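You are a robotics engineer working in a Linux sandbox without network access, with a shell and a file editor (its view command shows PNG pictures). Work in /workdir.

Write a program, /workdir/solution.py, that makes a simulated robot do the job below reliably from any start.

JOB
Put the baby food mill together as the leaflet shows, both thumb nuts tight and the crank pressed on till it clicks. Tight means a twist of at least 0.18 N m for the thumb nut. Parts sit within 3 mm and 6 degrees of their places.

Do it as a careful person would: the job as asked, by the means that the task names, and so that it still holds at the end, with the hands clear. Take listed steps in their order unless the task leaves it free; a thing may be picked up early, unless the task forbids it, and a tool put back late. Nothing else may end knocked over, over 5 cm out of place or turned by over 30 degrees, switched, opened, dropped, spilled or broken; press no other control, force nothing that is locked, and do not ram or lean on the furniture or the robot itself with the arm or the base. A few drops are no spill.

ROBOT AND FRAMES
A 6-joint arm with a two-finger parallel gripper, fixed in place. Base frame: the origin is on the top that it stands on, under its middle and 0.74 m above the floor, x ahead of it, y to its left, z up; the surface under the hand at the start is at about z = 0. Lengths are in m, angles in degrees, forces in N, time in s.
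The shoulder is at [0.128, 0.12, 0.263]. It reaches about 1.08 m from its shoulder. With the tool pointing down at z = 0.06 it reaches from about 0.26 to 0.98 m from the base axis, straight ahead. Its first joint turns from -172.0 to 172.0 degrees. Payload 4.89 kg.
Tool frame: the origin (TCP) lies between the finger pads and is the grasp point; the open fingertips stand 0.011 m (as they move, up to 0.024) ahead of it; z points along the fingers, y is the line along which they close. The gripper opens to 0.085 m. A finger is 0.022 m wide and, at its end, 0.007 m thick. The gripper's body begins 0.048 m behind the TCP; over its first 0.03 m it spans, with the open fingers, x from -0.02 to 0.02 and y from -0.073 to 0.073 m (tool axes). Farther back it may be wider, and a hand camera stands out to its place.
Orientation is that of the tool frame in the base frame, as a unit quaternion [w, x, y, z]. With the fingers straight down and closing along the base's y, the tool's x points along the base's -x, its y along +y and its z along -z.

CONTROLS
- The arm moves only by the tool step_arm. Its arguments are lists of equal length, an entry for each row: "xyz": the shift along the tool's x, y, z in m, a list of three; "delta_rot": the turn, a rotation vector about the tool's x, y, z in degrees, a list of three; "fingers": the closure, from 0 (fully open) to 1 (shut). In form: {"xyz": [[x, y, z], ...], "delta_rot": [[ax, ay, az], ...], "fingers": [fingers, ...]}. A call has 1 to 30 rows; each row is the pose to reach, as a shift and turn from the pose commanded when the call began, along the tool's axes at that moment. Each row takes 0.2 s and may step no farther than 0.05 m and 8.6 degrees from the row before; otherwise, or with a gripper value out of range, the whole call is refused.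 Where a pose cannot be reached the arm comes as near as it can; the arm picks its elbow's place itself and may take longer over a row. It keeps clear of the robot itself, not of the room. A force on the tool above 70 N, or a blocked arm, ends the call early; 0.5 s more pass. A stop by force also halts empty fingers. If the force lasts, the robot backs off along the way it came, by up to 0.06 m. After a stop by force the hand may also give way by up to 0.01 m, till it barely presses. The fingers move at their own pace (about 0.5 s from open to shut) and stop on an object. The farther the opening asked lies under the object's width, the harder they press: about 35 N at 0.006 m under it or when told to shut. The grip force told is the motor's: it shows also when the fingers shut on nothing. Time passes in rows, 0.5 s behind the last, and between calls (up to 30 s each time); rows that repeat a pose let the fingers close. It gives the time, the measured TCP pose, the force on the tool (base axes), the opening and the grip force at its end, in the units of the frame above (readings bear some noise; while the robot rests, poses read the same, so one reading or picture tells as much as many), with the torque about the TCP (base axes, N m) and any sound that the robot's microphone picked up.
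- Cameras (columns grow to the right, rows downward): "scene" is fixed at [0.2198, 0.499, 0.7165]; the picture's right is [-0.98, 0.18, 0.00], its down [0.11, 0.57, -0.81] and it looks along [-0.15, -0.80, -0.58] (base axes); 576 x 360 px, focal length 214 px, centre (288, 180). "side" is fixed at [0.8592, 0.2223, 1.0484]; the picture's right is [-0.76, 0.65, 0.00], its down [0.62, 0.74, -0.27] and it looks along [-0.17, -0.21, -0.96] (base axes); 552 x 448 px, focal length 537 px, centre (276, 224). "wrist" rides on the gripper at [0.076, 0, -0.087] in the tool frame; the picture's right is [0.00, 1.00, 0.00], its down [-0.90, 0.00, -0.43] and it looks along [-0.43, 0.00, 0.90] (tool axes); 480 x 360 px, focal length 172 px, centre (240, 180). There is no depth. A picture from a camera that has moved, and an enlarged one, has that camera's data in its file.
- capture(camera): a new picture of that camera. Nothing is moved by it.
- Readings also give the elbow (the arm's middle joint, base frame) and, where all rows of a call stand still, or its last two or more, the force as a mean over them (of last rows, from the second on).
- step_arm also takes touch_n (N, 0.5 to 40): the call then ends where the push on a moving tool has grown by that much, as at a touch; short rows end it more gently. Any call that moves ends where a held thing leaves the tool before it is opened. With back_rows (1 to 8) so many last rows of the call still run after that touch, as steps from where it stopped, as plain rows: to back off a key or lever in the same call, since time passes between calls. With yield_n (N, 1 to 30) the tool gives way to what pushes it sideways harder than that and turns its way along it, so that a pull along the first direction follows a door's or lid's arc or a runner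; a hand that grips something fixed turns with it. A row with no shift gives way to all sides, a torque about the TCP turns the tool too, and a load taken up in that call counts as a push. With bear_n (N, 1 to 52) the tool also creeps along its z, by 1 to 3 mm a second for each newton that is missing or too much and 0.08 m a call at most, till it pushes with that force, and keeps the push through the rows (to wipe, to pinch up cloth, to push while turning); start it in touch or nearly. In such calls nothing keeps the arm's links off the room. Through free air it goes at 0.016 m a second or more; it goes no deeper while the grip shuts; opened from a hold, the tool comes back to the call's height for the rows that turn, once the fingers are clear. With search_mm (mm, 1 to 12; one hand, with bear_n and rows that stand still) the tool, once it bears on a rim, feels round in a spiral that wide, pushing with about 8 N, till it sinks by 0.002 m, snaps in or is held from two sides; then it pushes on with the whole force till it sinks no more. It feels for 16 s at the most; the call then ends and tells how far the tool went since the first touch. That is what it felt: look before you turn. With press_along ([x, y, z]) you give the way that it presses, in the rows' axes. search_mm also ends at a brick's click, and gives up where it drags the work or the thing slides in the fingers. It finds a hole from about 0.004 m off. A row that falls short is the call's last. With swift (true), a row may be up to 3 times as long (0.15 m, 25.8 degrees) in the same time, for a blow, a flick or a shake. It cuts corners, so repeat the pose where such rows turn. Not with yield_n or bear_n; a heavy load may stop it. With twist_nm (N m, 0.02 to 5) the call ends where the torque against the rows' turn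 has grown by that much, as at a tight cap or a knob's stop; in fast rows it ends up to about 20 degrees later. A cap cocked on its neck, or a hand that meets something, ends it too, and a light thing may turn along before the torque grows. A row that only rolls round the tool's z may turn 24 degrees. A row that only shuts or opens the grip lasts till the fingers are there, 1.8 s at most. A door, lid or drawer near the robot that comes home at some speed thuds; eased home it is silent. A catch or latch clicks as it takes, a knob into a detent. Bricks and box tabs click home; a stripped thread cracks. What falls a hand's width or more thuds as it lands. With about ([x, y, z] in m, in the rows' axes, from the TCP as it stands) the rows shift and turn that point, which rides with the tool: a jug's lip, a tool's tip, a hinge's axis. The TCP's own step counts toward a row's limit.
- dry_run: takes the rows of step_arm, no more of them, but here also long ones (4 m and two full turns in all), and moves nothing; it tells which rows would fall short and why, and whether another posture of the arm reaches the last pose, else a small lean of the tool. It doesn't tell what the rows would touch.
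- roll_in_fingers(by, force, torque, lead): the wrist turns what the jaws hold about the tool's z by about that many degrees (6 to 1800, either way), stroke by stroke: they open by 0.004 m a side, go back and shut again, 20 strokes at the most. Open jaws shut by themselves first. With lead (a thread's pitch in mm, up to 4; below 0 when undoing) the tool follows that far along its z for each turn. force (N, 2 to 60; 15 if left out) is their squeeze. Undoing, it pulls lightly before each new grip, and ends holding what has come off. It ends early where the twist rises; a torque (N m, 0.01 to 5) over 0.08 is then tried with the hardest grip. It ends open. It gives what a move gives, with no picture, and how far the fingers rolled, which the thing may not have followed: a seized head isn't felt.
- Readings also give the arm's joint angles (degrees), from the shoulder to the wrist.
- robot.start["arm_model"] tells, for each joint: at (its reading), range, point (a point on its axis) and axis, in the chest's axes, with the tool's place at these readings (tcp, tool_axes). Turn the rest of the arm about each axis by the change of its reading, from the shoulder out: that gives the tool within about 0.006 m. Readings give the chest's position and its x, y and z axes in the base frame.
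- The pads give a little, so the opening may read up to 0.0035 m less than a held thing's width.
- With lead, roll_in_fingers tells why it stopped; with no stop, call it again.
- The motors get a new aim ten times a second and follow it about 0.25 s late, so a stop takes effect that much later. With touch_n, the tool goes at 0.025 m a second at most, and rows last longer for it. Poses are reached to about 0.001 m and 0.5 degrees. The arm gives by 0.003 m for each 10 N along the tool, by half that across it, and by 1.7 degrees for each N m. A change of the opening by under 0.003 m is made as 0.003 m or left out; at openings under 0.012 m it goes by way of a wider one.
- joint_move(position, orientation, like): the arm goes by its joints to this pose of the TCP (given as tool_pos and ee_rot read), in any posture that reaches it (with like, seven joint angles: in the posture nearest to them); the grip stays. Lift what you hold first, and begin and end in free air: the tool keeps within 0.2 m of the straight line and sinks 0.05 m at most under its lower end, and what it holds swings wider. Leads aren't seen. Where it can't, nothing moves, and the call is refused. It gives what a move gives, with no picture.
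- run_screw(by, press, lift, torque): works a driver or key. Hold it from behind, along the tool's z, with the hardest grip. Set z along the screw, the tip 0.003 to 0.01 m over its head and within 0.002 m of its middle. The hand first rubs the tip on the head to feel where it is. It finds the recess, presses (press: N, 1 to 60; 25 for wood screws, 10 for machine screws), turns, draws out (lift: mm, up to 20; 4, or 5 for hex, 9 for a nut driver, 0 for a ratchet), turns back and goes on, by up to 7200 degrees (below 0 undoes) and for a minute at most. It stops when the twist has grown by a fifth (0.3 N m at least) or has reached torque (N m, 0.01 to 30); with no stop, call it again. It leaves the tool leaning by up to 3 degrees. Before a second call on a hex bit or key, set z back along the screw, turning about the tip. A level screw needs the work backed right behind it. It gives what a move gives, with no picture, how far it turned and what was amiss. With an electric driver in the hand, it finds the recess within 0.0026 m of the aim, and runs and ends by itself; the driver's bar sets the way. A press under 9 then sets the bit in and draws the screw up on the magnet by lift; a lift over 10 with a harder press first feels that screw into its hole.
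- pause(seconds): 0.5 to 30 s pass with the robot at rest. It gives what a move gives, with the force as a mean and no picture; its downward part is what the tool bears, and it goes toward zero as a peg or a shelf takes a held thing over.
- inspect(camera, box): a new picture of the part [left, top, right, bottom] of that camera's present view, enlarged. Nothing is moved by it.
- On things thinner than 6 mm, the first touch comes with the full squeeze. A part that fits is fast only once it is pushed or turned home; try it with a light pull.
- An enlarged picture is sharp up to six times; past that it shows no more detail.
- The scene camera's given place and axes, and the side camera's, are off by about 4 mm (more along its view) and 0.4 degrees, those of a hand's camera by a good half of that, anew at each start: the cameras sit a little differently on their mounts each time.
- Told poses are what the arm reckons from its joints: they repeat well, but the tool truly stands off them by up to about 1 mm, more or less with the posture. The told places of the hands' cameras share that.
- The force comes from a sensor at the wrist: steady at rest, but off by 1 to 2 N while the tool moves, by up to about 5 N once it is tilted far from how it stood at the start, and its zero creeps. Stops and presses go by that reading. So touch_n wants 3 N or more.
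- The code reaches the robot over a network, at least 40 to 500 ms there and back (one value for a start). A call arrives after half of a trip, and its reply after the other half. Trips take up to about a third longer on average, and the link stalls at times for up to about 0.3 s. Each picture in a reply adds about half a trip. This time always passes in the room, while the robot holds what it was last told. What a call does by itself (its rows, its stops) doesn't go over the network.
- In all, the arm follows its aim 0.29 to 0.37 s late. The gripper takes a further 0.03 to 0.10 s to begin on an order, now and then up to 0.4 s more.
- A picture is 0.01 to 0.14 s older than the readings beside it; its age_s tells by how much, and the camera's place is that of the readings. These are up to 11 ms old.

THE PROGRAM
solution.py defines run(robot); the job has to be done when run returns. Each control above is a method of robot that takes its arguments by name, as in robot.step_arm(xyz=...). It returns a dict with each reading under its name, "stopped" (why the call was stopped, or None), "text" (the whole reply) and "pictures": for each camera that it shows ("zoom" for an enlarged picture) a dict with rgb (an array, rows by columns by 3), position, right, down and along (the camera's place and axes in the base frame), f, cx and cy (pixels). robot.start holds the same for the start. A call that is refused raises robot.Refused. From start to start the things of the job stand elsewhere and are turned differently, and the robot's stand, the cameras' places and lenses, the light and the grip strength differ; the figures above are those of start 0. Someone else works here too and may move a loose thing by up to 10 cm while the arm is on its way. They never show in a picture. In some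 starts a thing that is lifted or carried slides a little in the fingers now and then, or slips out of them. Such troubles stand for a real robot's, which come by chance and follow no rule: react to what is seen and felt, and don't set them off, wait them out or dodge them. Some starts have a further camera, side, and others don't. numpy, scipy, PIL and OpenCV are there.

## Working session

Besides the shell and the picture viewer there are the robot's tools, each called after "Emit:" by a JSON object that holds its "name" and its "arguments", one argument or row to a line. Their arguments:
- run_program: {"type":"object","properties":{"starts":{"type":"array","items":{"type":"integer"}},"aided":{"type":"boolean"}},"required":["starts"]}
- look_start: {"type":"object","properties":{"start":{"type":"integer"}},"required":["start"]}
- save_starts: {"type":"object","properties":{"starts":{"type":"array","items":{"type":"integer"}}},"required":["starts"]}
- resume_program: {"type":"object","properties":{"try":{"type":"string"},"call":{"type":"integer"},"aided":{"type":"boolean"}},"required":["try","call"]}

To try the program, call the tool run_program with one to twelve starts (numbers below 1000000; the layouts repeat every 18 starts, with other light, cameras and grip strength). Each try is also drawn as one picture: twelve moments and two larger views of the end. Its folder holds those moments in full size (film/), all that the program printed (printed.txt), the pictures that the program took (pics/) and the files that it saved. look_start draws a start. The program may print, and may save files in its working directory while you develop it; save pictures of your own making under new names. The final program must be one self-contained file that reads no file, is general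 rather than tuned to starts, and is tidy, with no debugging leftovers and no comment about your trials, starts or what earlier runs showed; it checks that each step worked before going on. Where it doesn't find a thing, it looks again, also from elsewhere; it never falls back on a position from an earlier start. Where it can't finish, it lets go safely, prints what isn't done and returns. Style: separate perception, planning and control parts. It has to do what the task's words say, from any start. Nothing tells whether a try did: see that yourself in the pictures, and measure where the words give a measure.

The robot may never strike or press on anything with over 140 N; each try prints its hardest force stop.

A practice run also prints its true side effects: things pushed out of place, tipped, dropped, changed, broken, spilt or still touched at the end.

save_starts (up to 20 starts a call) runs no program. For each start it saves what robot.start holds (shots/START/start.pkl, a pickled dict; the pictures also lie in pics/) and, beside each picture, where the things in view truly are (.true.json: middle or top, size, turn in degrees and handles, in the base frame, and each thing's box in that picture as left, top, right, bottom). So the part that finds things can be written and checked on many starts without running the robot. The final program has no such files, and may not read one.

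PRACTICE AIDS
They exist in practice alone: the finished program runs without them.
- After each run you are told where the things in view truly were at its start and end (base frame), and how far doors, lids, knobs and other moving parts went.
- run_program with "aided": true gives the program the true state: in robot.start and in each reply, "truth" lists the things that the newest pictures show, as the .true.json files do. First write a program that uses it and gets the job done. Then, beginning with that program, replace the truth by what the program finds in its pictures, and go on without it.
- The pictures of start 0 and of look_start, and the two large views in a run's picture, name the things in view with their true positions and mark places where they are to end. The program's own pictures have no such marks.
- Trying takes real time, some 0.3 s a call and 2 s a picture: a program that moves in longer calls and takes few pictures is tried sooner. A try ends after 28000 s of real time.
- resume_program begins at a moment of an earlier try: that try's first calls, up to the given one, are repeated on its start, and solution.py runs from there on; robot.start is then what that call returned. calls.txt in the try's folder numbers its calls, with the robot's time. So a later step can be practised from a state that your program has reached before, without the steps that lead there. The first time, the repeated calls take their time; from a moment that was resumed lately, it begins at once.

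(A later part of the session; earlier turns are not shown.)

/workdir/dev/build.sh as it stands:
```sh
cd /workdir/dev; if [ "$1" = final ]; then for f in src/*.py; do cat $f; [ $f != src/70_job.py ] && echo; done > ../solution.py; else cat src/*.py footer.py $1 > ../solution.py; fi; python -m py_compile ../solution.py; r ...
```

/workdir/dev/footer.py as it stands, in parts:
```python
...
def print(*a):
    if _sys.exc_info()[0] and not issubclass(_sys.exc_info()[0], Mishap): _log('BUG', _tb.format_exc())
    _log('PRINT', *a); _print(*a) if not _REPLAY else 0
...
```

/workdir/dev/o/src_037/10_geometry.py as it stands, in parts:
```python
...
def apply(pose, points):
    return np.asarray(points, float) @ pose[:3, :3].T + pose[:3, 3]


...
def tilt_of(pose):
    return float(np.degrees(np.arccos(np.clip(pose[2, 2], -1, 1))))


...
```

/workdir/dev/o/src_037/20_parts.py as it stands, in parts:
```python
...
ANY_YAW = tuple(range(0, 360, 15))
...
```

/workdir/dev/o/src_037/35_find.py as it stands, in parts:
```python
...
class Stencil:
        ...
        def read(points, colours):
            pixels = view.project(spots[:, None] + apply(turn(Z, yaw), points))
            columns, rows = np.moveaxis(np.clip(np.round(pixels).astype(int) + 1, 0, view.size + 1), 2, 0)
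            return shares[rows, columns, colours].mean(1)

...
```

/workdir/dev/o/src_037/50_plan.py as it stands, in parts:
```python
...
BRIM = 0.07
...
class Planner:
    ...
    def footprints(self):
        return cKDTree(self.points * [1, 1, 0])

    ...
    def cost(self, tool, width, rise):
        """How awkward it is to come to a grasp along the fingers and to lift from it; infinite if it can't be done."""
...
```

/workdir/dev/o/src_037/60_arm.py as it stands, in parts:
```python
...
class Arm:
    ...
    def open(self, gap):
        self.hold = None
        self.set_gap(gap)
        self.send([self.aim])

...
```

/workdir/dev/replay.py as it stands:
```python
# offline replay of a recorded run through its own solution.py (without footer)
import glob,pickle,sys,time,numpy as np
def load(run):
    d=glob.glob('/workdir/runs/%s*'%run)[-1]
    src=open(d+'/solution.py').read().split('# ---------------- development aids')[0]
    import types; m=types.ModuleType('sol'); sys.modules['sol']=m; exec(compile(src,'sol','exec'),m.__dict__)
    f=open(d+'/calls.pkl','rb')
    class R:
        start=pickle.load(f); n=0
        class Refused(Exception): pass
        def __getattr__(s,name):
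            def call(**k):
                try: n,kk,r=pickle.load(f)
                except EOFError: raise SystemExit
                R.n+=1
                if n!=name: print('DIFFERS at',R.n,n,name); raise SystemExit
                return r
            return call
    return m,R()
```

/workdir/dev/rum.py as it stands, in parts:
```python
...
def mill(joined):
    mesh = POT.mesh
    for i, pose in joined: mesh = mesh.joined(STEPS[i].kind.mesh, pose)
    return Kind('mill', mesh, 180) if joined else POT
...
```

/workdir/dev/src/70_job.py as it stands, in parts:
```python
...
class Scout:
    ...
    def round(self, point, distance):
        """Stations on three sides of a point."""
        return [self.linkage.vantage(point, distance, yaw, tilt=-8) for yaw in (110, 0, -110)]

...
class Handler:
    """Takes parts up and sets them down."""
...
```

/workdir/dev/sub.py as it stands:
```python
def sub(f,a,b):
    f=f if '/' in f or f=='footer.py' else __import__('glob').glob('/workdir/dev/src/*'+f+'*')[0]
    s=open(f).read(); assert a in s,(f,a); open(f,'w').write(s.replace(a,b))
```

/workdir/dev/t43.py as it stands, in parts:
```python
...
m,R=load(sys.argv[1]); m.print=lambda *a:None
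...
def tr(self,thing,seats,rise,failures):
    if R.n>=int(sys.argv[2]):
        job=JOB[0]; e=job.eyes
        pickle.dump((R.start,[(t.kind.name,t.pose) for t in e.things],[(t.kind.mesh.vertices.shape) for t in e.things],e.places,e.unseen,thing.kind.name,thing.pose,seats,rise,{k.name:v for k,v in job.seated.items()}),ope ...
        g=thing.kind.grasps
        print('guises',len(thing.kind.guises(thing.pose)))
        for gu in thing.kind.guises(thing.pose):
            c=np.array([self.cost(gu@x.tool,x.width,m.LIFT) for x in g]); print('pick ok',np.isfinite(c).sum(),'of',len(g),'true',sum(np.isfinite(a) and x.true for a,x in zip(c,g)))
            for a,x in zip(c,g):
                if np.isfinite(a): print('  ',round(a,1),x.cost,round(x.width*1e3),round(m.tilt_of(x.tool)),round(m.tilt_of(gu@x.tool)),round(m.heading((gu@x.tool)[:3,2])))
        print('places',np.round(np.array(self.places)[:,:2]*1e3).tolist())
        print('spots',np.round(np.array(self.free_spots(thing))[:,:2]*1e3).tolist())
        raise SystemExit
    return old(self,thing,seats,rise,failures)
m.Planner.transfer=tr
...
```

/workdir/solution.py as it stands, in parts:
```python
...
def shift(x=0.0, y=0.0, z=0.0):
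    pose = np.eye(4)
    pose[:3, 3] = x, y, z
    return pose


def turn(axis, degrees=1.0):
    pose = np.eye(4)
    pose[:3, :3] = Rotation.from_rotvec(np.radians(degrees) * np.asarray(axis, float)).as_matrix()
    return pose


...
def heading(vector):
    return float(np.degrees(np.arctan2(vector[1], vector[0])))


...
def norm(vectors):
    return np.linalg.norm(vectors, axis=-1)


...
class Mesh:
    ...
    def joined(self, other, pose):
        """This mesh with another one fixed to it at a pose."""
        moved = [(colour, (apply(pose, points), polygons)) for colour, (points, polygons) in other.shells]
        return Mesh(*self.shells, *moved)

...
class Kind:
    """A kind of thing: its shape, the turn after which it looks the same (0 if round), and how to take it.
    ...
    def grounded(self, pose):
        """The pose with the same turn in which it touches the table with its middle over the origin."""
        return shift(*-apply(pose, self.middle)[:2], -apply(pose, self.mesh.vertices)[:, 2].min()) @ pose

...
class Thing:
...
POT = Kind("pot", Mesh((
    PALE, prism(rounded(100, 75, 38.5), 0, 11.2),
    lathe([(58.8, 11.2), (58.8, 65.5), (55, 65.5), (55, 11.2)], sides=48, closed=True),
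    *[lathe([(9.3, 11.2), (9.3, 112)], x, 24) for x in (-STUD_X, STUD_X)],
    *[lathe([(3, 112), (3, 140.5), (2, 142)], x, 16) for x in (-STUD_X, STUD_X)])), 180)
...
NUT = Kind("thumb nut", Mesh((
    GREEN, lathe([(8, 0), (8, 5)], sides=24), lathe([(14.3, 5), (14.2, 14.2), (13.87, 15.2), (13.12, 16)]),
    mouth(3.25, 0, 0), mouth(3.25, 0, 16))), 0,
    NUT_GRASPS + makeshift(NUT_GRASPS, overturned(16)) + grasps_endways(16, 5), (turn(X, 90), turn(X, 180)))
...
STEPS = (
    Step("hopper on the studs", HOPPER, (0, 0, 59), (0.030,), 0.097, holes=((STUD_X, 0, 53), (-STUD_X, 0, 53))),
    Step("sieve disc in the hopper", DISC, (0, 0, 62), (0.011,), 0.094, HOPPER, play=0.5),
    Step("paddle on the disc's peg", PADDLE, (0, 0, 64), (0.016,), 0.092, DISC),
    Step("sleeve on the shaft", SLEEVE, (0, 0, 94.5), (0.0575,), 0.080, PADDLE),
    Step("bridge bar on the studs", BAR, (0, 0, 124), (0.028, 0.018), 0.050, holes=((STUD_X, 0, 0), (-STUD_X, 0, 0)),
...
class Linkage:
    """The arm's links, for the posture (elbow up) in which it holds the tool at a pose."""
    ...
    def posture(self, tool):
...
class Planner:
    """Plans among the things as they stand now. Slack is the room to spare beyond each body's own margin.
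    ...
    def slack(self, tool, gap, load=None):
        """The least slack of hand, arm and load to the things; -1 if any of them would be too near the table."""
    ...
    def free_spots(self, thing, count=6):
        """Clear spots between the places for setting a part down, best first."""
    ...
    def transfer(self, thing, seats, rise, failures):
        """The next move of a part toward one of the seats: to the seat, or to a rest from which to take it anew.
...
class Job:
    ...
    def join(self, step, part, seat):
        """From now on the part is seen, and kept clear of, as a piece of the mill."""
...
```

```bash
cd /workdir/dev && sed -i 's/^            for a,x in zip(c,g):/            for a,x in []:/' t43.py && python - <<'E'
s=open('/workdir/dev/t43.py').read()
s=s.replace("        raise SystemExit\n","""        seating=np.array([[self.cost(seat@x.tool,x.width,rise) if x.true else np.inf for x in g] for seat in seats]); print('seating ok grasps',np.isfinite(seating.min(0)).sum())
        for rests in self.rests(thing):
            c=np.array([[self.cost(p@x.tool,x.width,m.LIFT) for x in g] for p in rests])
            t=np.array([round(m.tilt_of(p)) for p in rests])
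            print(np.round(m.apply(rests[0],thing.kind.middle)*1e3),len(rests),{int(k):sorted(set(round(m.tilt_of(g[j].tool)) for j in np.nonzero(np.isfinite(c[t==k]).any(0))[0])) for k in set(t)})
        pickle.dump((self.points,),open('plan_pts.pkl','wb'))
        raise SystemExit
""",1)
open('/workdir/dev/t43.py','w').write(s)
E
timeout 570 python t43.py 038_start406 243 | head -30
```

```text
guises 1
pick ok 103 of 768 true 0
places [[691.0, 20.0], [986.0, -180.0], [867.0, -214.0], [866.0, -378.0], [832.0, -290.0], [851.0, -80.0], [757.0, -266.0], [730.0, -213.0], [940.0, -335.0], [877.0, -234.0], [877.0, -234.0]]
spots [[745.0, -196.0], [800.0, -229.0], [762.0, -135.0], [862.0, -224.0], [823.0, -287.0], [922.0, -188.0]]
seating ok grasps 120
[ 745. -196.    8.] 36 {0: [135, 150, 160, 170, 180], 90: [45, 60, 75, 90, 105, 120, 135], 180: [0, 10, 20, 30, 45]}
[ 800. -229.    8.] 36 {0: [135, 150, 160, 170, 180], 90: [45, 60, 75, 90, 105, 120, 135], 180: [0, 10, 20, 30, 45]}
[ 762. -135.    8.] 36 {0: [135, 150, 160, 170, 180], 90: [45, 60, 75, 90, 105, 120, 135], 180: [0, 10, 20, 30, 45]}
[ 862. -224.    8.] 36 {0: [150, 160, 170, 180], 90: [60, 75, 90, 105, 120], 180: [0, 10, 20, 30]}
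[ 823. -287.    8.] 36 {0: [135, 150, 160, 170, 180], 90: [45, 60, 75, 90, 105, 120, 135], 180: [0, 10, 20, 30, 45]}
[ 922. -188.    8.] 36 {0: [150, 160, 170, 180], 90: [60, 75, 90, 105, 120], 180: [0, 10, 20, 30]}
[ 745. -196.    8.] 48 {0: [135, 150, 160, 170, 180], 90: [45, 60, 75, 90, 105, 120, 135], 180: [0, 10, 20, 30, 45]}
[ 800. -229.    8.] 48 {0: [135, 150, 160, 170, 180], 90: [45, 60, 75, 90, 105, 120, 135], 180: [0, 10, 20, 30, 45]}
[ 762. -135.    8.] 48 {0: [135, 150, 160, 170, 180], 90: [45, 60, 75, 90, 105, 120, 135], 180: [0, 10, 20, 30, 45]}
[ 862. -224.    8.] 48 {0: [150, 160, 170, 180], 90: [60, 75, 90, 105, 120], 180: [0, 10, 20, 30]}
[ 823. -287.    8.] 48 {0: [135, 150, 160, 170, 180], 90: [45, 60, 75, 90, 105, 120, 135], 180: [0, 10, 20, 30, 45]}
[ 922. -188.    8.] 48 {0: [150, 160, 170, 180], 90: [60, 75, 90, 105, 120], 180: [0, 10, 20, 30]}
```

```bash
cd /workdir/dev && cat > t44.py <<'E'
import pickle,sys,types,time,collections,numpy as np
src=open('/workdir/solution.py').read().split('# ---------------- development aids')[0]
m=types.ModuleType('new'); sys.modules['new']=m; exec(compile(src,'new','exec'),m.__dict__)
start,things,_,places,unseen,name,pose,seats,rise,seated=pickle.load(open('plan_case.pkl','rb'))
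K={k.name:k for k in (m.LEAFLET,m.POT,m.HOPPER,m.DISC,m.PADDLE,m.SLEEVE,m.BAR,m.NUT,m.CRANK)}
mesh=m.POT.mesh
for n,p in seated.items():
    if n!='pot': mesh=mesh.joined(K[n].mesh,p)
K['mill']=m.Kind('mill',mesh,180)
T=[m.Thing(K[n],p) for n,p in things if not np.allclose(p,pose)]
part=m.Thing(K[name],pose); L=m.Linkage(start)
P=m.Planner(L,T,places,unseen)
if __name__=='__main__':
    g=[x for x in m.NUT.grasps if round(m.tilt_of(x.tool))==135][:2]
    for spot in P.free_spots(part):
        row=[]
        for yaw in range(0,360,15):
            why=''
            for x in g:
                tool=m.shift(*spot)@m.turn(m.Z,yaw)@x.tool
                poses=[tool,tool@m.shift(z=-.03),tool@m.shift(z=-.06),m.shift(z=.035)@tool]
                ps=[L.posture(p) for p in poses]
                if max(p.stretch for p in ps)>.985: why+='s'
                elif abs(ps[0].roll)>165: why+='r'
                elif ps[0].swerve>62: why+='w'
                else:
                    s=min(P.slack(p,.042) for p in poses)
                    why+='T' if s==-1 else 'c' if s<0 else 'O'
            row.append('%d:%s'%(round(m.heading(tool[:3,2])),why))
        print(np.round(spot[:2]*1e3),' '.join(row))
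    t=time.time(); mv=P.transfer(part,seats,rise,collections.Counter()); print(mv is not None,time.time()-t)
E
python t44.py
```

```text
[ 745. -196.] 180:ss -165:ss -150:OT -135:OT -120:cT -105:cT -90:cT -75:cT -60:cT -45:cT -30:rT -15:rT 0:TT 15:TT 30:TT 45:TT 60:TT 75:TT 90:TT 105:cT 120:ss 135:ss 150:ss 165:ss
[ 800. -229.] 180:ss -165:ss -150:ss -135:ss -120:OT -105:OT -90:cT -75:cT -60:cT -45:cT -30:rT -15:rT 0:TT 15:TT 30:TT 45:TT 60:TT 75:TT 90:TT 105:ss 120:ss 135:ss 150:ss 165:ss
[ 762. -135.] 180:ss -165:ss -150:ss -135:cT -120:cT -105:cT -90:cT -75:cT -60:cT -45:cT -30:rT -15:rT 0:cT 15:TT 30:TT 45:TT 60:TT 75:TT 90:cT 105:cT 120:OT 135:ss 150:ss 165:ss
[ 862. -224.] 180:ss -165:ss -150:ss -135:ss -120:ss -105:TT -90:cT -75:cT -60:cT -45:cT -30:rT -15:rT 0:TT 15:TT 30:TT 45:TT 60:TT 75:TT 90:ss 105:ss 120:ss 135:ss 150:ss 165:ss
[ 823. -287.] 180:ss -165:ss -150:ss -135:ss -120:OT -105:OT -90:cT -75:cT -60:cT -45:rT -30:rT -15:rT 0:TT 15:TT 30:TT 45:TT 60:TT 75:TT 90:ss 105:ss 120:ss 135:ss 150:ss 165:ss
[ 922. -188.] 180:ss -165:ss -150:ss -135:ss -120:ss -105:ss -90:TT -75:cT -60:cT -45:cT -30:rT -15:rT 0:cT 15:TT 30:TT 45:TT 60:TT 75:TT 90:ss 105:ss 120:ss 135:ss 150:ss 165:ss
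False 16.07594585418701
```

```bash
cd /workdir/dev && cat > t45.py <<'E'
from t44 import *
import cv2
N=m.NUT
def sel(rest,tilt):
    out=[]
    for x in N.grasps:
        t=rest@x.tool
        if round(m.tilt_of(x.tool))==tilt and abs(t[2,1])<0.01 and abs(m.tilt_of(t)-135)<1: out.append(x)
    seen={}
    for x in out: seen.setdefault(bool((rest@x.tool)[2,0]>0),x)
    return seen
cases=[]
for nm,rest,tilt in (('head',N.rests[2],45),('side45',N.rests[1],45),('side135',N.rests[1],135),('up',N.rests[0],135)):
    for up,x in sel(rest,tilt).items(): cases.append((nm,up,rest,x)); print(nm,'camera up',up,'tcp z %.1f'%((rest@x.tool)[2,3]*1e3))
im=np.full((900,900,3),255,np.uint8); px=lambda p:(int((0.25-p[1])*1000),int((1.15-p[0])*1000))
for p in P.furniture.data: cv2.circle(im,px(p),2,(200,200,255),-1)
for p in P.points: cv2.circle(im,px(p),1,(120,120,120),-1)
for p in places: cv2.circle(im,px(p),5,(0,160,0),-1)
for x0 in np.arange(.45,.96,.05):
  for y0 in np.arange(-.45,.21,.05):
    if P.footprints.query([x0,y0,0])[0]<.025: continue
    n=[sum(np.isfinite(P.cost(m.shift(x0,y0)@m.turn(m.Z,y)@rest@x.tool,x.width,m.LIFT)) for y in range(0,360,15)) for nm,up,rest,x in cases]
    s=''.join(str(min(9,v)) for v in n)
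    q=px((x0,y0)); cv2.putText(im,s[:4],(q[0]-18,q[1]),0,.42,(255,0,0),1); cv2.putText(im,s[4:],(q[0]-18,q[1]+13),0,.42,(0,0,200),1)
cv2.imwrite('a.png',im)
E
python t45.py
```

```text
head camera up True tcp z 27.1
head camera up False tcp z 27.1
side45 camera up False tcp z 27.2
side45 camera up True tcp z 27.2
side135 camera up False tcp z 27.2
side135 camera up True tcp z 27.2
up camera up True tcp z 27.1
up camera up False tcp z 27.1
```

View /workdir/dev/a.png

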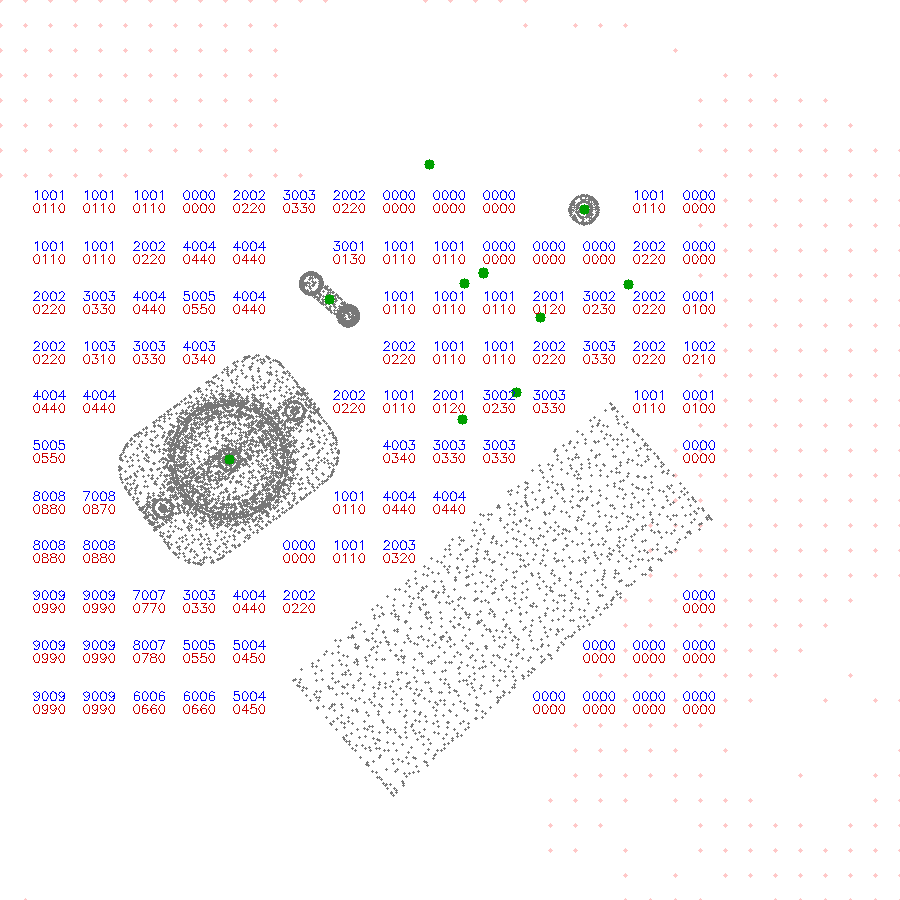

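```bash
cd /workdir/dev && cat > t46.py <<'E'
# dump the planner's knowledge after the survey and first overview, one per layout
from replay import *
import os
os.makedirs('lay',exist_ok=True)
run=sys.argv[1]; m,R=load(run); m.print=lambda *a:None
def fetch(self,part,goals,rise):
    e=self.eyes
    pickle.dump(({k:R.start[k] for k in ('arm_model','chest position')},[(t.kind.name,t.pose) for t in e.things],e.places,e.unseen),open('lay/%02d.pkl'%(int(run.split('start')[1])%18),'wb'))
    print(run,len(e.things),len(e.unseen)); raise SystemExit
m.Handler.fetch=fetch
m.run(R)
E
(for s in 402 403 404 405 406 407 408 410 411; do python t46.py 037_start$s; done) & (for s in 409 412 413 414 415 416 417 418 419; do python t46.py 038_start$s; done); wait; ls lay
```

```text
038_start409 10 38951
037_start402 10 38422
038_start412 10 38423
037_start403 10 38579
038_start413 10 37971
037_start404 10 39941
037_start405 10 39313
038_start414 10 34140
037_start406 10 38014
038_start415 10 40252
038_start416 10 37791
037_start407 10 36045
038_start417 10 37450
037_start408 10 36048
038_start418 10 37654
037_start410 10 38627
038_start419 10 35784
037_start411 10 34680
00.pkl
01.pkl
02.pkl
03.pkl
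04.pkl
05.pkl
06.pkl
07.pkl
08.pkl
09.pkl
10.pkl
11.pkl
12.pkl
13.pkl
14.pkl
15.pkl
16.pkl
17.pkl
```

```bash
cd /workdir/dev && cat > t47.py <<'E'
# t47.py step pose-index : is there a chain of moves from a tumbled pose, in each layout?
import pickle,sys,types,time,collections,numpy as np
src=open('/workdir/solution.py').read().split('# ---------------- development aids')[0]
m=types.ModuleType('new'); sys.modules['new']=m; exec(compile(src,'new','exec'),m.__dict__)
K={k.name:k for k in (m.LEAFLET,m.POT,m.HOPPER,m.DISC,m.PADDLE,m.SLEEVE,m.BAR,m.NUT,m.CRANK)}
def world(lay,k):
    start,things,places,unseen=pickle.load(open('lay/%02d.pkl'%lay,'rb'))
    T=[m.Thing(K[n],p) for n,p in things]; mill=[t for t in T if t.kind is m.POT][0]
    for s in m.STEPS[:k+1]:
        part=min([t for t in T if t.kind is s.kind],key=lambda t:m.norm(t.middle-mill.middle)); T.remove(part)
        if s is not m.STEPS[k]: mill.kind=m.Kind('mill',mill.kind.mesh.joined(s.kind.mesh,m.shift(*np.array(s.seat)*m.MM)),180)
    seats=[mill.pose@m.shift(*np.array(s.seat)*m.MM)@m.turn(m.Z,y) for y in s.yaws]
    return m.Linkage(start),T,places,unseen,part,seats,s
def chain(lay,k,way,rng):
    L,T,places,unseen,part,seats,s=world(lay,k)
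    P=m.Planner(L,T,places,unseen)
    for _ in range(200):
        a,b=rng.choice(len(places),2); spot=places[a]+rng.random()*(places[b]-places[a])
        part.pose=m.shift(*spot)@m.turn(m.Z,rng.uniform(0,360))@part.kind.grounded(way)
        if P.footprints.query(part.cloud*[1,1,0])[0].min()>0.03: break
    out=[]; t=time.process_time()
    for i in range(7):
        mv=P.transfer(part,seats,s.clear,collections.Counter())
        if mv is None: out.append('NONE'); break
        sl=lambda p:round(180-m.tilt_of(p@mv.grasp.tool))
        out.append('%d>%d(%d/%d)'%(round(m.tilt_of(mv.start)),round(m.tilt_of(mv.goal)),sl(mv.start),sl(mv.goal)))
        if mv.final: break
        part.pose=part.kind.settled(mv.goal) if hasattr(part.kind,'settled') else mv.goal
    else: out.append('LOOP')
    return out,time.process_time()-t
WAYS={'nut180':(5,m.turn(m.X,180)),'nut90':(5,m.turn(m.X,90)),'sleeve90':(3,m.turn(m.X,90)),'crank90':(7,m.turn(m.X,90)),'crank-90':(7,m.turn(m.X,-90)),'paddle':(2,m.turn(m.X,97)),'hopper':(0,m.turn(m.X,110))}
if __name__=='__main__':
    for name in sys.argv[1].split(','):
        rng=np.random.default_rng(1); bad=0
        for lay in (map(int,sys.argv[2].split(',')) if len(sys.argv)>2 else range(18)):
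            o,t=chain(lay,*WAYS[name],rng); bad+=o[-1] in('NONE','LOOP'); print(name,lay,' '.join(o),'%.0fs'%t,flush=True)
        print(name,'BAD',bad)
E
export OMP_NUM_THREADS=1 OPENBLAS_NUM_THREADS=1; timeout 560 python t47.py nut180,sleeve90 > o/a1.txt & timeout 560 python t47.py nut90,crank90,crank-90 > o/a2.txt; wait; cat o/a1.txt; grep "NONE\|LOOP\|BAD" o/a2.txt; grep "crank90" o/a2.txt | head -5
```

```text
nut180 0 NONE 18s
nut180 1 180>180(0/0) 180>90(60/30) 90>0(30/60) 0>0(0/0) 6s
nut180 2 NONE 19s
nut180 3 180>90(30/60) 90>90(0/0) 90>0(60/30) 0>0(0/0) 8s
nut180 4 180>180(0/0) 180>90(60/30) 90>90(15/15) 90>0(60/30) 0>0(10/10) 6s
nut180 5 NONE 14s
nut180 6 180>90(30/60) 90>0(30/60) 0>0(0/0) 5s
nut180 7 NONE 17s
nut180 8 180>180(0/0) 180>90(60/30) 90>0(30/60) 0>0(0/0) 6s
nut180 9 NONE 16s
nut180 10 NONE 16s
nut180 11 NONE 18s
nut180 12 NONE 20s
nut180 13 NONE 19s
nut180 14 NONE 16s
nut180 15 NONE 18s
nut180 16 NONE 18s
nut180 17 NONE 18s
nut180 BAD 13
sleeve90 0 90>90(30/30) 90>0(30/60) 0>0(10/10) 3s
sleeve90 1 90>0(30/60) 0>0(0/0) 3s
sleeve90 2 NONE 20s
sleeve90 3 90>0(30/60) 0>0(0/0) 3s
sleeve90 4 90>0(30/60) 0>0(0/0) 3s
sleeve90 5 NONE 19s
sleeve90 6 NONE 18s
sleeve90 7 90>0(30/60) 0>0(0/0) 3s
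sleeve90 8 90>0(30/60) 0>0(0/0) 3s
sleeve90 9 90>90(30/30) 90>0(60/30) 0>0(0/0) 7s
sleeve90 10 NONE 16s
sleeve90 11 NONE 18s
sleeve90 12 90>0(30/60) 0>0(10/10) 13s
sleeve90 13 90>0(30/60) 0>0(0/0) 3s
sleeve90 14 NONE 16s
sleeve90 15 90>0(30/60) 0>0(0/0) 3s
sleeve90 16 90>0(60/30) 0>0(10/10) 2s
sleeve90 17 90>0(30/60) 0>0(0/0) 7s
sleeve90 BAD 6
nut90 5 NONE 14s
nut90 9 NONE 18s
nut90 10 NONE 17s
nut90 11 NONE 19s
nut90 12 NONE 19s
nut90 15 NONE 20s
nut90 17 NONE 20s
nut90 BAD 7
crank90 BAD 0
crank-90 BAD 0
crank90 0 90>90(30/30) 90>0(45/45) 0>0(10/10) 4s
crank90 1 90>0(45/45) 0>0(0/0) 5s
crank90 2 90>90(30/30) 90>0(45/45) 0>0(0/0) 5s
crank90 3 90>90(30/30) 90>0(45/45) 0>0(0/0) 5s
crank90 4 90>90(15/15) 90>0(45/45) 0>0(0/0) 5s
```

```bash
cd /workdir/dev && cp -r src o/src_038 && python - <<'E'
from sub import sub
sub('parts','slants=(30, 45, 60, 75, 90)','slants=(30, 40, 45, 50, 60, 75, 90)')
E
sh build.sh; export OMP_NUM_THREADS=1 OPENBLAS_NUM_THREADS=1; timeout 570 python t47.py nut180 > o/a1.txt & timeout 570 python t47.py sleeve90 > o/a2.txt; wait; cat o/a1.txt o/a2.txt
```

```text
nut180 0 180>180(10/10) 180>90(50/40) 90>0(50/40) 0>0(10/10) 4s
nut180 1 180>90(40/50) 90>90(30/30) 90>0(40/50) 0>0(0/0) 4s
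nut180 2 NONE 22s
nut180 3 180>90(30/60) 90>90(0/0) 90>0(40/50) 0>0(0/0) 9s
nut180 4 180>180(0/0) 180>90(50/40) 90>90(15/15) 90>0(50/40) 0>0(10/10) 6s
nut180 5 NONE 16s
nut180 6 180>90(30/60) 90>90(0/0) 90>0(40/50) 0>0(0/0) 6s
nut180 7 NONE 20s
nut180 8 180>180(0/0) 180>90(40/50) 90>90(15/15) 90>0(50/40) 0>0(0/0) 7s
nut180 9 180>90(40/50) 90>90(15/15) 90>0(40/50) 0>0(10/10) 4s
nut180 10 NONE 19s
nut180 11 180>90(40/50) 90>90(0/0) 90>0(40/50) 0>0(0/0) 4s
nut180 12 180>180(0/0) 180>90(40/50) 90>90(0/0) 90>0(40/50) 0>0(0/0) 16s
nut180 13 NONE 21s
nut180 14 NONE 19s
nut180 15 NONE 21s
nut180 16 NONE 23s
nut180 17 NONE 24s
nut180 BAD 9
sleeve90 0 90>90(30/30) 90>0(30/60) 0>0(10/10) 3s
sleeve90 1 90>0(30/60) 0>0(0/0) 3s
sleeve90 2 90>0(40/50) 0>0(0/0) 3s
sleeve90 3 90>0(40/50) 0>0(0/0) 3s
sleeve90 4 90>0(30/60) 0>0(0/0) 3s
sleeve90 5 90>90(15/15) 90>0(40/50) 0>0(0/0) 3s
sleeve90 6 90>90(0/0) 90>0(50/40) 0>0(0/0) 3s
sleeve90 7 90>0(30/60) 0>0(0/0) 3s
sleeve90 8 90>0(30/60) 0>0(0/0) 3s
sleeve90 9 90>90(30/30) 90>90(0/0) 90>0(50/40) 0>0(0/0) 3s
sleeve90 10 90>90(15/15) 90>0(50/40) 0>0(10/10) 3s
sleeve90 11 90>0(40/50) 0>0(0/0) 5s
sleeve90 12 90>0(50/40) 0>0(0/0) 3s
sleeve90 13 90>0(30/60) 0>0(0/0) 3s
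sleeve90 14 90>90(30/30) 90>0(50/40) 0>0(10/10) 3s
sleeve90 15 90>0(40/50) 0>0(0/0) 3s
sleeve90 16 90>0(60/30) 0>0(10/10) 3s
sleeve90 17 90>0(40/50) 0>0(0/0) 3s
sleeve90 BAD 0
```

```bash
cd /workdir/dev && cat > t48.py <<'E'
from t47 import *
lay=int(sys.argv[1]); L,T,places,unseen,part,seats,s=world(lay,5); P=m.Planner(L,T,places,unseen); N=m.NUT
def why(tool,w):
    poses=[tool,tool@m.shift(z=-.03),tool@m.shift(z=-.06),m.shift(z=.035)@tool]; ps=[L.posture(p) for p in poses]
    if max(p.stretch for p in ps)>.985: return 's'
    if abs(ps[0].roll)>165: return 'r'
    if ps[0].swerve>62: return 'w'
    q=min(P.slack(p,w+m.SPARE_GAP) for p in poses)
    return 'T' if q==-1 else 'c' if q<0 else 'O'
for spot in P.free_spots(part)[:3]:
    print(np.round(spot*1e3))
    for nm,rest in (('head',N.rests[2]),('side',N.rests[1]),('up',N.rests[0])):
        seen=set()
        for x in N.grasps:
            t=rest@x.tool; sl=round(180-m.tilt_of(t)); key=(sl,bool(t[2,0]>0),round(m.tilt_of(x.tool)))
            if abs(t[2,1])<.01 and sl in(40,50) and key not in seen and x.width>.02:
                seen.add(key); h=m.heading(t[:3,2])
                print('  %-5s slant %d up %d grasp %3d z %.0f'%(nm,*key,t[2,3]*1e3),''.join(why(m.shift(*spot)@m.turn(m.Z,y-h)@t,x.width) for y in range(-180,180,10)))
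E
python t48.py 13; python t48.py 10 | head -19
```

```text
[ 723. -228.    0.]
  head  slant 40 up 1 grasp  40 z 28 sOOOOOOcccccccrrrcTTTTTTTTccOOOOssss
  head  slant 40 up 0 grasp  40 z 28 sOOcccccccccccccccTTTTTTTTccOOOrssss
  head  slant 50 up 1 grasp  50 z 26 sssOOOOcccccccrrrTTTTTTTTTTTTTssssss
  head  slant 50 up 0 grasp  50 z 26 sssTTTTTTTTTTTTTTTTTTTTTTTTTTTssssss
  side  slant 50 up 0 grasp 140 z 26 sssTTTTTTTTTTTTTTTTTTTTTTTTTTTssssss
  side  slant 50 up 1 grasp 140 z 26 sssOOOOcccccccrrrTTTTTTTTTTTTTssssss
  side  slant 40 up 0 grasp 130 z 28 sOOccccccccccccccTTTTTTTTTccOOOrssss
  side  slant 40 up 1 grasp 130 z 28 sOOOOOOcccccccrrrTTTTTTTTTccOOOOssss
  side  slant 50 up 0 grasp  40 z 26 sssTTTTTTTTTTTTTTTTTTTTTTTTTTTssssss
  side  slant 50 up 1 grasp  40 z 26 sssOOOOcccccccrrrTTTTTTTTTTTTTssssss
  side  slant 40 up 0 grasp  50 z 28 sOOccccccccccccccTTTTTTTTTccOOOrssss
  side  slant 40 up 1 grasp  50 z 28 sOOOOOOcccccccrrrTTTTTTTTTccOOOOssss
  up    slant 40 up 1 grasp 140 z 28 sOOOOOOcccccccrrrcTTTTTTTTccOOOOssss
  up    slant 40 up 0 grasp 140 z 28 sOOcccccccccccccccTTTTTTTTccOOOrssss
  up    slant 50 up 1 grasp 130 z 26 sssOOOOcccccccrrrTTTTTTTTTTTTTssssss
  up    slant 50 up 0 grasp 130 z 26 sssTTTTTTTTTTTTTTTTTTTTTTTTTTTssssss
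[ 710. -290.    0.]
  head  slant 40 up 1 grasp  40 z 28 sOOOOOOOccccccrrTTTTTTTTTTTTTTTsssss
  head  slant 40 up 0 grasp  40 z 28 sOOOOOOOccccccccTTTTTTTTTTTTTTTsssss
  head  slant 50 up 1 grasp  50 z 26 sssOOOOccccccrrrrTTTTTTTTTTTTsssssss
  head  slant 50 up 0 grasp  50 z 26 sssTTTTTTTTTTTTTTTTTTTTTTTTTTsssssss
  side  slant 50 up 0 grasp 140 z 26 sssTTTTTTTTTTTTTTTTTTTTTTTTTTsssssss
  side  slant 50 up 1 grasp 140 z 26 sssOOOOccccccrrrrTTTTTTTTTTTTsssssss
  side  slant 40 up 0 grasp 130 z 28 ssOOOOOcccccccccTTTTTTTTTTTTTTssssss
  side  slant 40 up 1 grasp 130 z 28 ssOOOOOcccccccrrTTTTTTTTTTTTTTssssss
  side  slant 50 up 0 grasp  40 z 26 sssTTTTTTTTTTTTTTTTTTTTTTTTTTsssssss
  side  slant 50 up 1 grasp  40 z 26 sssOOOOccccccrrrrTTTTTTTTTTTTsssssss
  side  slant 40 up 0 grasp  50 z 28 ssOOOOOcccccccccTTTTTTTTTTTTTTssssss
  side  slant 40 up 1 grasp  50 z 28 ssOOOOOcccccccrrTTTTTTTTTTTTTTssssss
  up    slant 40 up 1 grasp 140 z 28 sOOOOOOOccccccrrTTTTTTTTTTTTTTTsssss
  up    slant 40 up 0 grasp 140 z 28 sOOOOOOOccccccccTTTTTTTTTTTTTTTsssss
  up    slant 50 up 1 grasp 130 z 26 sssOOOOccccccrrrrTTTTTTTTTTTTsssssss
  up    slant 50 up 0 grasp 130 z 26 sssTTTTTTTTTTTTTTTTTTTTTTTTTTsssssss
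[ 777. -259.    0.]
  head  slant 40 up 1 grasp  40 z 28 ssssOOOOOcccccrrrTTTTTTTTTTTTsssssss
  head  slant 40 up 0 grasp  40 z 28 ssssOOcccccccccccTTTTTTTTTTTTsssssss
  head  slant 50 up 1 grasp  50 z 26 sssssOOOccccccrrrTTTTTTTTTTTssssssss
  head  slant 50 up 0 grasp  50 z 26 sssssTTTTTTTTTTTTTTTTTTTTTTTssssssss
  side  slant 50 up 0 grasp 140 z 26 sssssTTTTTTTTTTTTTTTTTTTTTTTssssssss
  side  slant 50 up 1 grasp 140 z 26 sssssOOOccccccrrrTTTTTTTTTTTssssssss
  side  slant 40 up 0 grasp 130 z 28 ssssOOcccccccccccTTTTTTTTTTTTsssssss
  side  slant 40 up 1 grasp 130 z 28 ssssOOOOOcccccrrrTTTTTTTTTTTTsssssss
  side  slant 50 up 0 grasp  40 z 26 sssssTTTTTTTTTTTTTTTTTTTTTTTssssssss
  side  slant 50 up 1 grasp  40 z 26 sssssOOOccccccrrrTTTTTTTTTTTssssssss
  side  slant 40 up 0 grasp  50 z 28 ssssOOcccccccccccTTTTTTTTTTTTsssssss
  side  slant 40 up 1 grasp  50 z 28 ssssOOOOOcccccrrrTTTTTTTTTTTTsssssss
  up    slant 40 up 1 grasp 140 z 28 ssssOOOOOcccccrrrTTTTTTTTTTTTsssssss
  up    slant 40 up 0 grasp 140 z 28 ssssOOcccccccccccTTTTTTTTTTTTsssssss
  up    slant 50 up 1 grasp 130 z 26 sssssOOOccccccrrrTTTTTTTTTTTssssssss
  up    slant 50 up 0 grasp 130 z 26 sssssTTTTTTTTTTTTTTTTTTTTTTTssssssss
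[ 745. -196.    0.]
  head  slant 40 up 1 grasp  40 z 28 ssOOOcccccccccrrrcTTTTTTTTccccOsssss
  head  slant 40 up 0 grasp  40 z 28 ssOcccccccccccccccTTTTTTTTccccOsssss
  head  slant 50 up 1 grasp  50 z 26 ssssTcccccccccrrrcTTTTTTTTTTTTssssss
  head  slant 50 up 0 grasp  50 z 26 ssssTTTTTTTTTTTTTTTTTTTTTTTTTTssssss
  side  slant 50 up 0 grasp 140 z 26 ssssTTTTTTTTTTTTTTTTTTTTTTTTTTssssss
  side  slant 50 up 1 grasp 140 z 26 ssssTcccccccccrrrcTTTTTTTTTTTTssssss
  side  slant 40 up 0 grasp 130 z 28 ssOcccccccccccccccTTTTTTTTccccOsssss
  side  slant 40 up 1 grasp 130 z 28 ssOOOcccccccccrrrcTTTTTTTTccccOsssss
  side  slant 50 up 0 grasp  40 z 26 ssssTTTTTTTTTTTTTTTTTTTTTTTTTTssssss
  side  slant 50 up 1 grasp  40 z 26 ssssTcccccccccrrrcTTTTTTTTTTTTssssss
  side  slant 40 up 0 grasp  50 z 28 ssOcccccccccccccccTTTTTTTTccccOsssss
  side  slant 40 up 1 grasp  50 z 28 ssOOOcccccccccrrrcTTTTTTTTccccOsssss
  up    slant 40 up 1 grasp 140 z 28 ssOOOcccccccccrrrcTTTTTTTTccccOsssss
  up    slant 40 up 0 grasp 140 z 28 ssOcccccccccccccccTTTTTTTTccccOsssss
  up    slant 50 up 1 grasp 130 z 26 ssssTcccccccccrrrcTTTTTTTTTTTTssssss
  up    slant 50 up 0 grasp 130 z 26 ssssTTTTTTTTTTTTTTTTTTTTTTTTTTssssss
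[ 800. -229.    0.]
  head  slant 40 up 1 grasp  40 z 28 ssssOOOOOcccccrrrTTTTTTTTTTTTsssssss
```

```bash
cd /workdir/dev && python - <<'E'
from sub import sub
sub('plan','for way in ways for yaw in range(0, 360, 30)]','for way in ways for yaw in ANY_YAW]')
sub('plan','''            for _ in range(3):
                leaving''','''            for _ in range(MOST_RESTS):
                leaving''')
sub('plan','''ELBOW_ROOM = 0.01
''','''ELBOW_ROOM = 0.01
MOST_RESTS = 5
''')
sub('job','for _ in range(7):','for _ in range(MOST_RESTS + 4):')
E
sh build.sh; export OMP_NUM_THREADS=1 OPENBLAS_NUM_THREADS=1; timeout 570 python t47.py nut180 0,1,2,3,4,5,6,7,8 > o/a1.txt & timeout 570 python t47.py nut180 9,10,11,12,13,14,15,16,17 > o/a2.txt; wait; cat o/a1.txt o/a2.txt
```

```text
nut180 0 180>180(10/10) 180>90(50/40) 90>0(30/60) 0>0(10/10) 6s
nut180 1 180>90(40/50) 90>90(15/15) 90>0(40/50) 0>0(0/0) 6s
nut180 2 180>180(0/0) 180>90(40/50) 90>90(30/30) 90>0(50/40) 0>0(0/0) 12s
nut180 3 180>180(0/0) 180>90(50/40) 90>90(30/30) 90>0(40/50) 0>0(0/0) 7s
nut180 4 180>180(10/10) 180>90(60/30) 90>0(30/60) 0>0(10/10) 6s
nut180 5 180>180(0/0) 180>90(50/40) 90>90(15/15) 90>0(50/40) 0>0(0/0) 7s
nut180 6 180>180(0/0) 180>90(50/40) 90>90(30/30) 90>0(50/40) 0>0(0/0) 7s
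nut180 7 180>180(0/0) 180>90(60/30) 90>90(15/15) 90>0(50/40) 0>0(0/0) 7s
nut180 8 180>180(0/0) 180>90(40/50) 90>90(30/30) 90>0(40/50) 0>0(0/0) 7s
nut180 BAD 0
nut180 9 180>180(10/10) 180>90(50/40) 90>90(30/30) 90>0(50/40) 0>0(10/10) 6s
nut180 10 NONE 30s
nut180 11 180>180(0/0) 180>90(50/40) 90>90(0/0) 90>0(40/50) 0>0(0/0) 7s
nut180 12 180>180(0/0) 180>90(50/40) 90>90(30/30) 90>0(40/50) 0>0(0/0) 7s
nut180 13 180>180(10/10) 180>90(50/40) 90>90(15/15) 90>0(40/50) 0>0(0/0) 7s
nut180 14 180>180(10/10) 180>90(50/40) 90>90(30/30) 90>0(40/50) 0>0(10/10) 6s
nut180 15 180>180(10/10) 180>90(50/40) 90>90(0/0) 90>0(50/40) 0>0(0/0) 11s
nut180 16 180>180(0/0) 180>90(50/40) 90>90(0/0) 90>0(40/50) 0>0(0/0) 6s
nut180 17 180>180(0/0) 180>90(50/40) 90>90(40/40) 90>0(40/50) 0>0(0/0) 7s
nut180 BAD 1
```

```bash
cd /workdir/dev && export OMP_NUM_THREADS=1; python t44.py | tail -1; python t48.py 10 | grep "^\[\|head.*\(50 up 1\|40 up 0\)"; cat > t49.py <<'E'
from t47 import *
import cv2
lay=int(sys.argv[1]); L,T,places,unseen,part,seats,s=world(lay,5); P=m.Planner(L,T,places,unseen); N=m.NUT
rest=N.rests[2]; G={}
for x in N.grasps:
    t=rest@x.tool; sl=round(180-m.tilt_of(t))
    if abs(t[2,1])<.01 and x.width>.02 and (sl,bool(t[2,0]>0)) in((50,True),(40,False)): G.setdefault(sl,x)
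im=np.full((800,900,3),255,np.uint8); px=lambda p:(int((0.25-p[1])*1000),int((1.15-p[0])*1000))
for p in P.furniture.data: cv2.circle(im,px(p),2,(200,200,255),-1)
for p in P.points: cv2.circle(im,px(p),1,(120,120,120),-1)
for p in places: cv2.circle(im,px(p),5,(0,160,0),-1)
for p in P.free_spots(part,12): cv2.circle(im,px(p),7,(0,0,255),1)
for x0 in np.arange(.5,.96,.03):
  for y0 in np.arange(-.45,.21,.03):
    if P.footprints.query([x0,y0,0])[0]<.025: continue
    n=[sum(np.isfinite(P.cost(m.shift(x0,y0)@m.turn(m.Z,y)@rest@G[sl].tool,.028,m.LIFT)) for y in range(0,360,15)) for sl in (50,40)]
    q=px((x0,y0)); cv2.putText(im,'%d%d'%(min(9,n[0]),min(9,n[1])),(q[0]-8,q[1]+4),0,.42,(255,0,0) if min(n) else (190,190,190),1)
cv2.imwrite('a.png',im)
E
python t49.py 10
```

```text
False 29.520808458328247
[ 745. -196.    0.]
  head  slant 40 up 0 grasp  40 z 28 ssOcccccccccccccccTTTTTTTTccccOsssss
  head  slant 50 up 1 grasp  50 z 26 ssssTcccccccccrrrcTTTTTTTTTTTTssssss
[ 800. -229.    0.]
  head  slant 40 up 0 grasp  40 z 28 ssssOOcccccccccccTTTTTTTTTTTTsssssss
  head  slant 50 up 1 grasp  50 z 26 sssssTTOccccccrrrTTTTTTTTTTTssssssss
[ 862. -224.    0.]
  head  slant 40 up 0 grasp  40 z 28 ssssssTTccccccccccTTTTTTTTTsssssssss
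  head  slant 50 up 1 grasp  50 z 26 sssssssTccccccrrrrTTTTTTTTTsssssssss
```

View /workdir/dev/a.png

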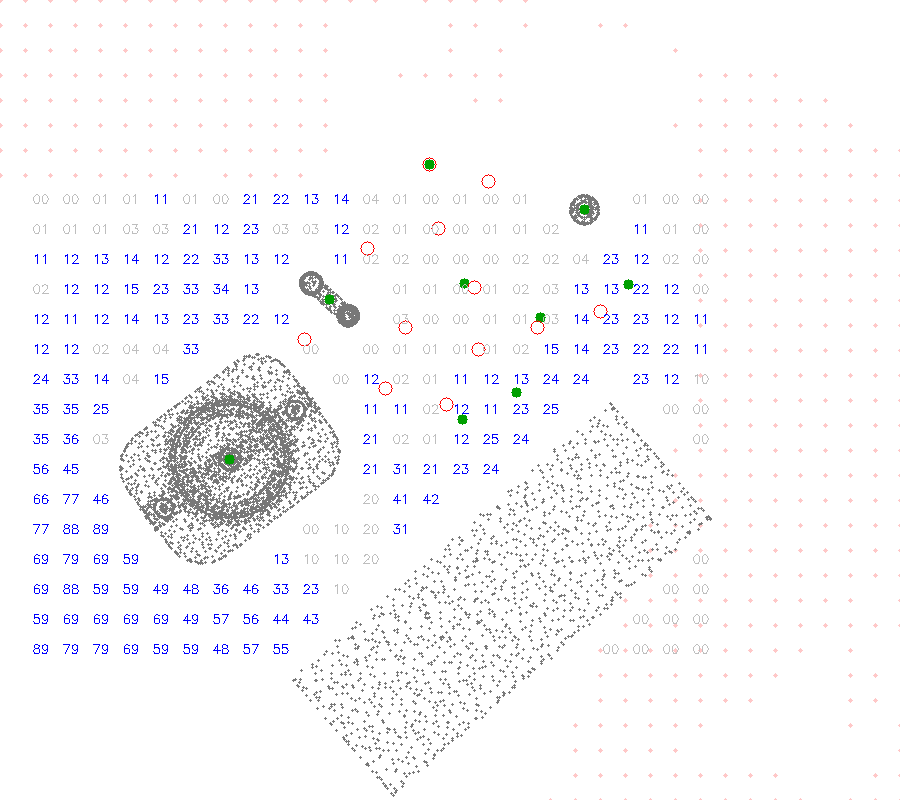

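```bash
cd /workdir/dev && python - <<'E'
from sub import sub
sub('plan','''    The places are known to be on the table. Farther than a brim beyond them, unseen space counts as furniture.
    """

    def __init__(self, linkage, things, places, unseen):
        self.linkage, self.places = linkage, places
        self.points = np.concatenate([thing.cloud for thing in things] + [[[0, 0, -1.0]]])
        self.tree = cKDTree(self.points)
        known = [*places, *self.points[self.points[:, 2] < 0.01], *(linkage.base + 0.12 * np.array([X, Y, -X, -Y]))]
        bounds = ConvexHull(np.array(known)[:, :2]).equations
        self.furniture = cKDTree(unseen[(unseen[:, :2] @ bounds[:, :2].T + bounds[:, 2]).max(1) > BRIM])
''','''    The table lies between the places and the things' feet. Farther than a brim beyond that and the robot's stand,
    unseen space counts as furniture.
    """

    def __init__(self, linkage, things, places, unseen):
        self.linkage = linkage
        self.points = np.concatenate([thing.cloud for thing in things] + [[[0, 0, -1.0]]])
        self.tree = cKDTree(self.points)
        self.table = np.array([*places, *self.points[np.abs(self.points[:, 2]) < 0.01]]).reshape(-1, 3)
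        stand = linkage.base + 0.12 * np.array([X, Y, -X, -Y])
        self.furniture = cKDTree(unseen[outside(unseen, np.concatenate([self.table, stand])) > BRIM])
''')
sub('plan','''    def free_spots(self, thing, count=6):
        """Clear spots between the places for setting a part down, best first."""
        spots = np.array([a + share * (b - a) for a, b in itertools.combinations(self.places, 2)
                          for share in np.linspace(0, 1, 9)])
        room = self.footprints.query(spots)[0]
        merit = np.minimum(room - thing.kind.size / 2, 0.10) - 0.4 * np.abs(norm(spots) - 0.76)
''','''    def free_spots(self, thing, count=10):
        """Clear spots on the table for setting a part down, best first."""
        (left, near, _), (right, far, _) = self.table.min(0), self.table.max(0)
        spots = np.array([[x, y, 0] for x in np.arange(left, right, 0.01) for y in np.arange(near, far, 0.01)])
        spots = spots[outside(spots, self.table) < 0]
        room = self.footprints.query(spots)[0]
        merit = np.minimum(room - thing.kind.size / 2, 0.10) - 0.4 * np.abs(norm(spots) - 0.72)
''')
E
grep -n "^def \|^class " src/10_geometry.py; sed -n '/^def strides/,/^def /p;/^def ramp/,/^def /p' src/10_geometry.py; grep -n "self.places\|\.places" src/*.py
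```

```text
16:class Mishap(Exception):
20:class Dropped(Mishap):
32:def shift(x=0.0, y=0.0, z=0.0):
38:def turn(axis, degrees=1.0):
44:def inverse(pose):
51:def apply(pose, points):
55:def placed(pose, position):
62:def at_height(pose, z):
66:def nudge(amounts):
71:def rotation_vector(pose):
75:def between(a, b, share):
80:def strides(a, b, length, angle):
85:def heading(vector):
89:def tilt_of(pose):
93:def wrap(degrees, period=360.0):
97:def norm(vectors):
101:def unit(vectors):
105:def ramp(values, low, high):
109:class Mesh:
167:def lathe(profile, x=0.0, sides=32, closed=False):
180:def prism(outline, low, high, pose=np.eye(4)):
188:def block(xs, ys, zs, pose=np.eye(4)):
193:def mouth(radius, x, z, sides=24):
199:def rounded(half_x, half_y, radius, steps=5):
def strides(a, b, length, angle):
    """How many strides of that length and angle lie between two poses."""
    return max(norm(b[:3, 3] - a[:3, 3]) / length, norm(rotation_vector(inverse(a) @ b)) / angle)


def heading(vector):
def ramp(values, low, high):
    return np.clip((values - low) / (high - low), 0, 1)


class Mesh:
    """Closed shells made of flat convex faces, each shell in one colour, with the edges between the faces."""

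    CREASE = np.cos(np.radians(28))

    def __init__(self, *coloured):
        self.shells = [(colour, shell) for colour, *shells in coloured for shell in shells]
        vertices, faces, colours = [], [], []
        for colour, (points, polygons) in self.shells:
            faces += [[len(vertices) + i for i in polygon] for polygon in polygons]
            colours += [colour] * len(polygons)
            vertices += list(points)
        self.vertices = points = np.array(vertices, float)
        self.normals = unit(np.array([np.cross(points[face], np.roll(points[face], -1, 0)).sum(0) for face in faces]))
        self.anchors = points[[face[0] for face in faces]]
        fans = np.array([(face[0], face[k], face[k + 1], i)
                         for i, face in enumerate(faces) for k in range(1, len(face) - 1)])
        self.triangles, self.owners = fans[:, :3], fans[:, 3]
        self.colours = np.array(colours)[self.owners]
        sides = {}
        for i, face in enumerate(faces):
            for a, b in zip(face, face[1:] + face[:1]):
                sides.setdefault((min(a, b), max(a, b)), []).append(i)
        self.edges = np.array(list(sides))
        self.flanks = np.array([(pair[0], pair[-1]) for pair in sides.values()])
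        bend = (self.normals[self.flanks[:, 0]] * self.normals[self.flanks[:, 1]]).sum(1)
        self.creased = (bend < self.CREASE) | (self.flanks[:, 0] == self.flanks[:, 1])

    def joined(self, other, pose):
        """This mesh with another one fixed to it at a pose."""
        moved = [(colour, (apply(pose, points), polygons)) for colour, (points, polygons) in other.shells]
        return Mesh(*self.shells, *moved)

    def facing(self, to_camera):
        eye = inverse(to_camera)[:3, 3]
        return ((eye - self.anchors) * self.normals).sum(1) > 0

    def drawn_edges(self, to_camera):
        """The edges that a line drawing from this side would hold, hidden ones included."""
        front = self.facing(to_camera)[self.flanks]
        return self.edges[(front[:, 0] != front[:, 1]) | (front[:, 0] & self.creased)]

    def front_triangles(self, to_camera):
        """The camera-frame corners and the colours of the triangles that face a camera."""
        front = self.facing(to_camera)[self.owners]
        return apply(to_camera, self.vertices)[self.triangles[front]], self.colours[front]

    def scatter(self, spacing):
        """Points spread over the surface, with the triangles that they lie on."""
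        corners = self.vertices[self.triangles]
        areas = norm(np.cross(corners[:, 1] - corners[:, 0], corners[:, 2] - corners[:, 0])) / 2
        chance = np.random.default_rng(0)
        which = chance.choice(len(areas), int(8 * areas.sum() / spacing ** 2), p=areas / areas.sum())
        points = (corners[which] * chance.dirichlet(np.ones(3), len(which))[:, :, None]).sum(1)
        keep = np.unique(np.round(points / spacing), axis=0, return_index=True)[1]
        return points[keep], which[keep]


def lathe(profile, x=0.0, sides=32, closed=False):
src/40_eyes.py:22:        self.things, self.lost, self.places = [], [], []
src/40_eyes.py:112:            self.places.append(thing.middle * [1, 1, 0])
src/70_job.py:25:        return Planner(self.linkage, things, self.eyes.places, self.eyes.unseen)
src/70_job.py:81:            thing.pose = shift(*np.mean(self.eyes.places, axis=0))
src/70_job.py:95:        everywhere = self.sweep(heading(np.mean(self.eyes.places, axis=0)) + 12)
src/70_job.py:107:                    if thing in self.eyes.lost and norm(self.eyes.places - hunch[:3, 3] * [1, 1, 0]).min() < 0.28:
```

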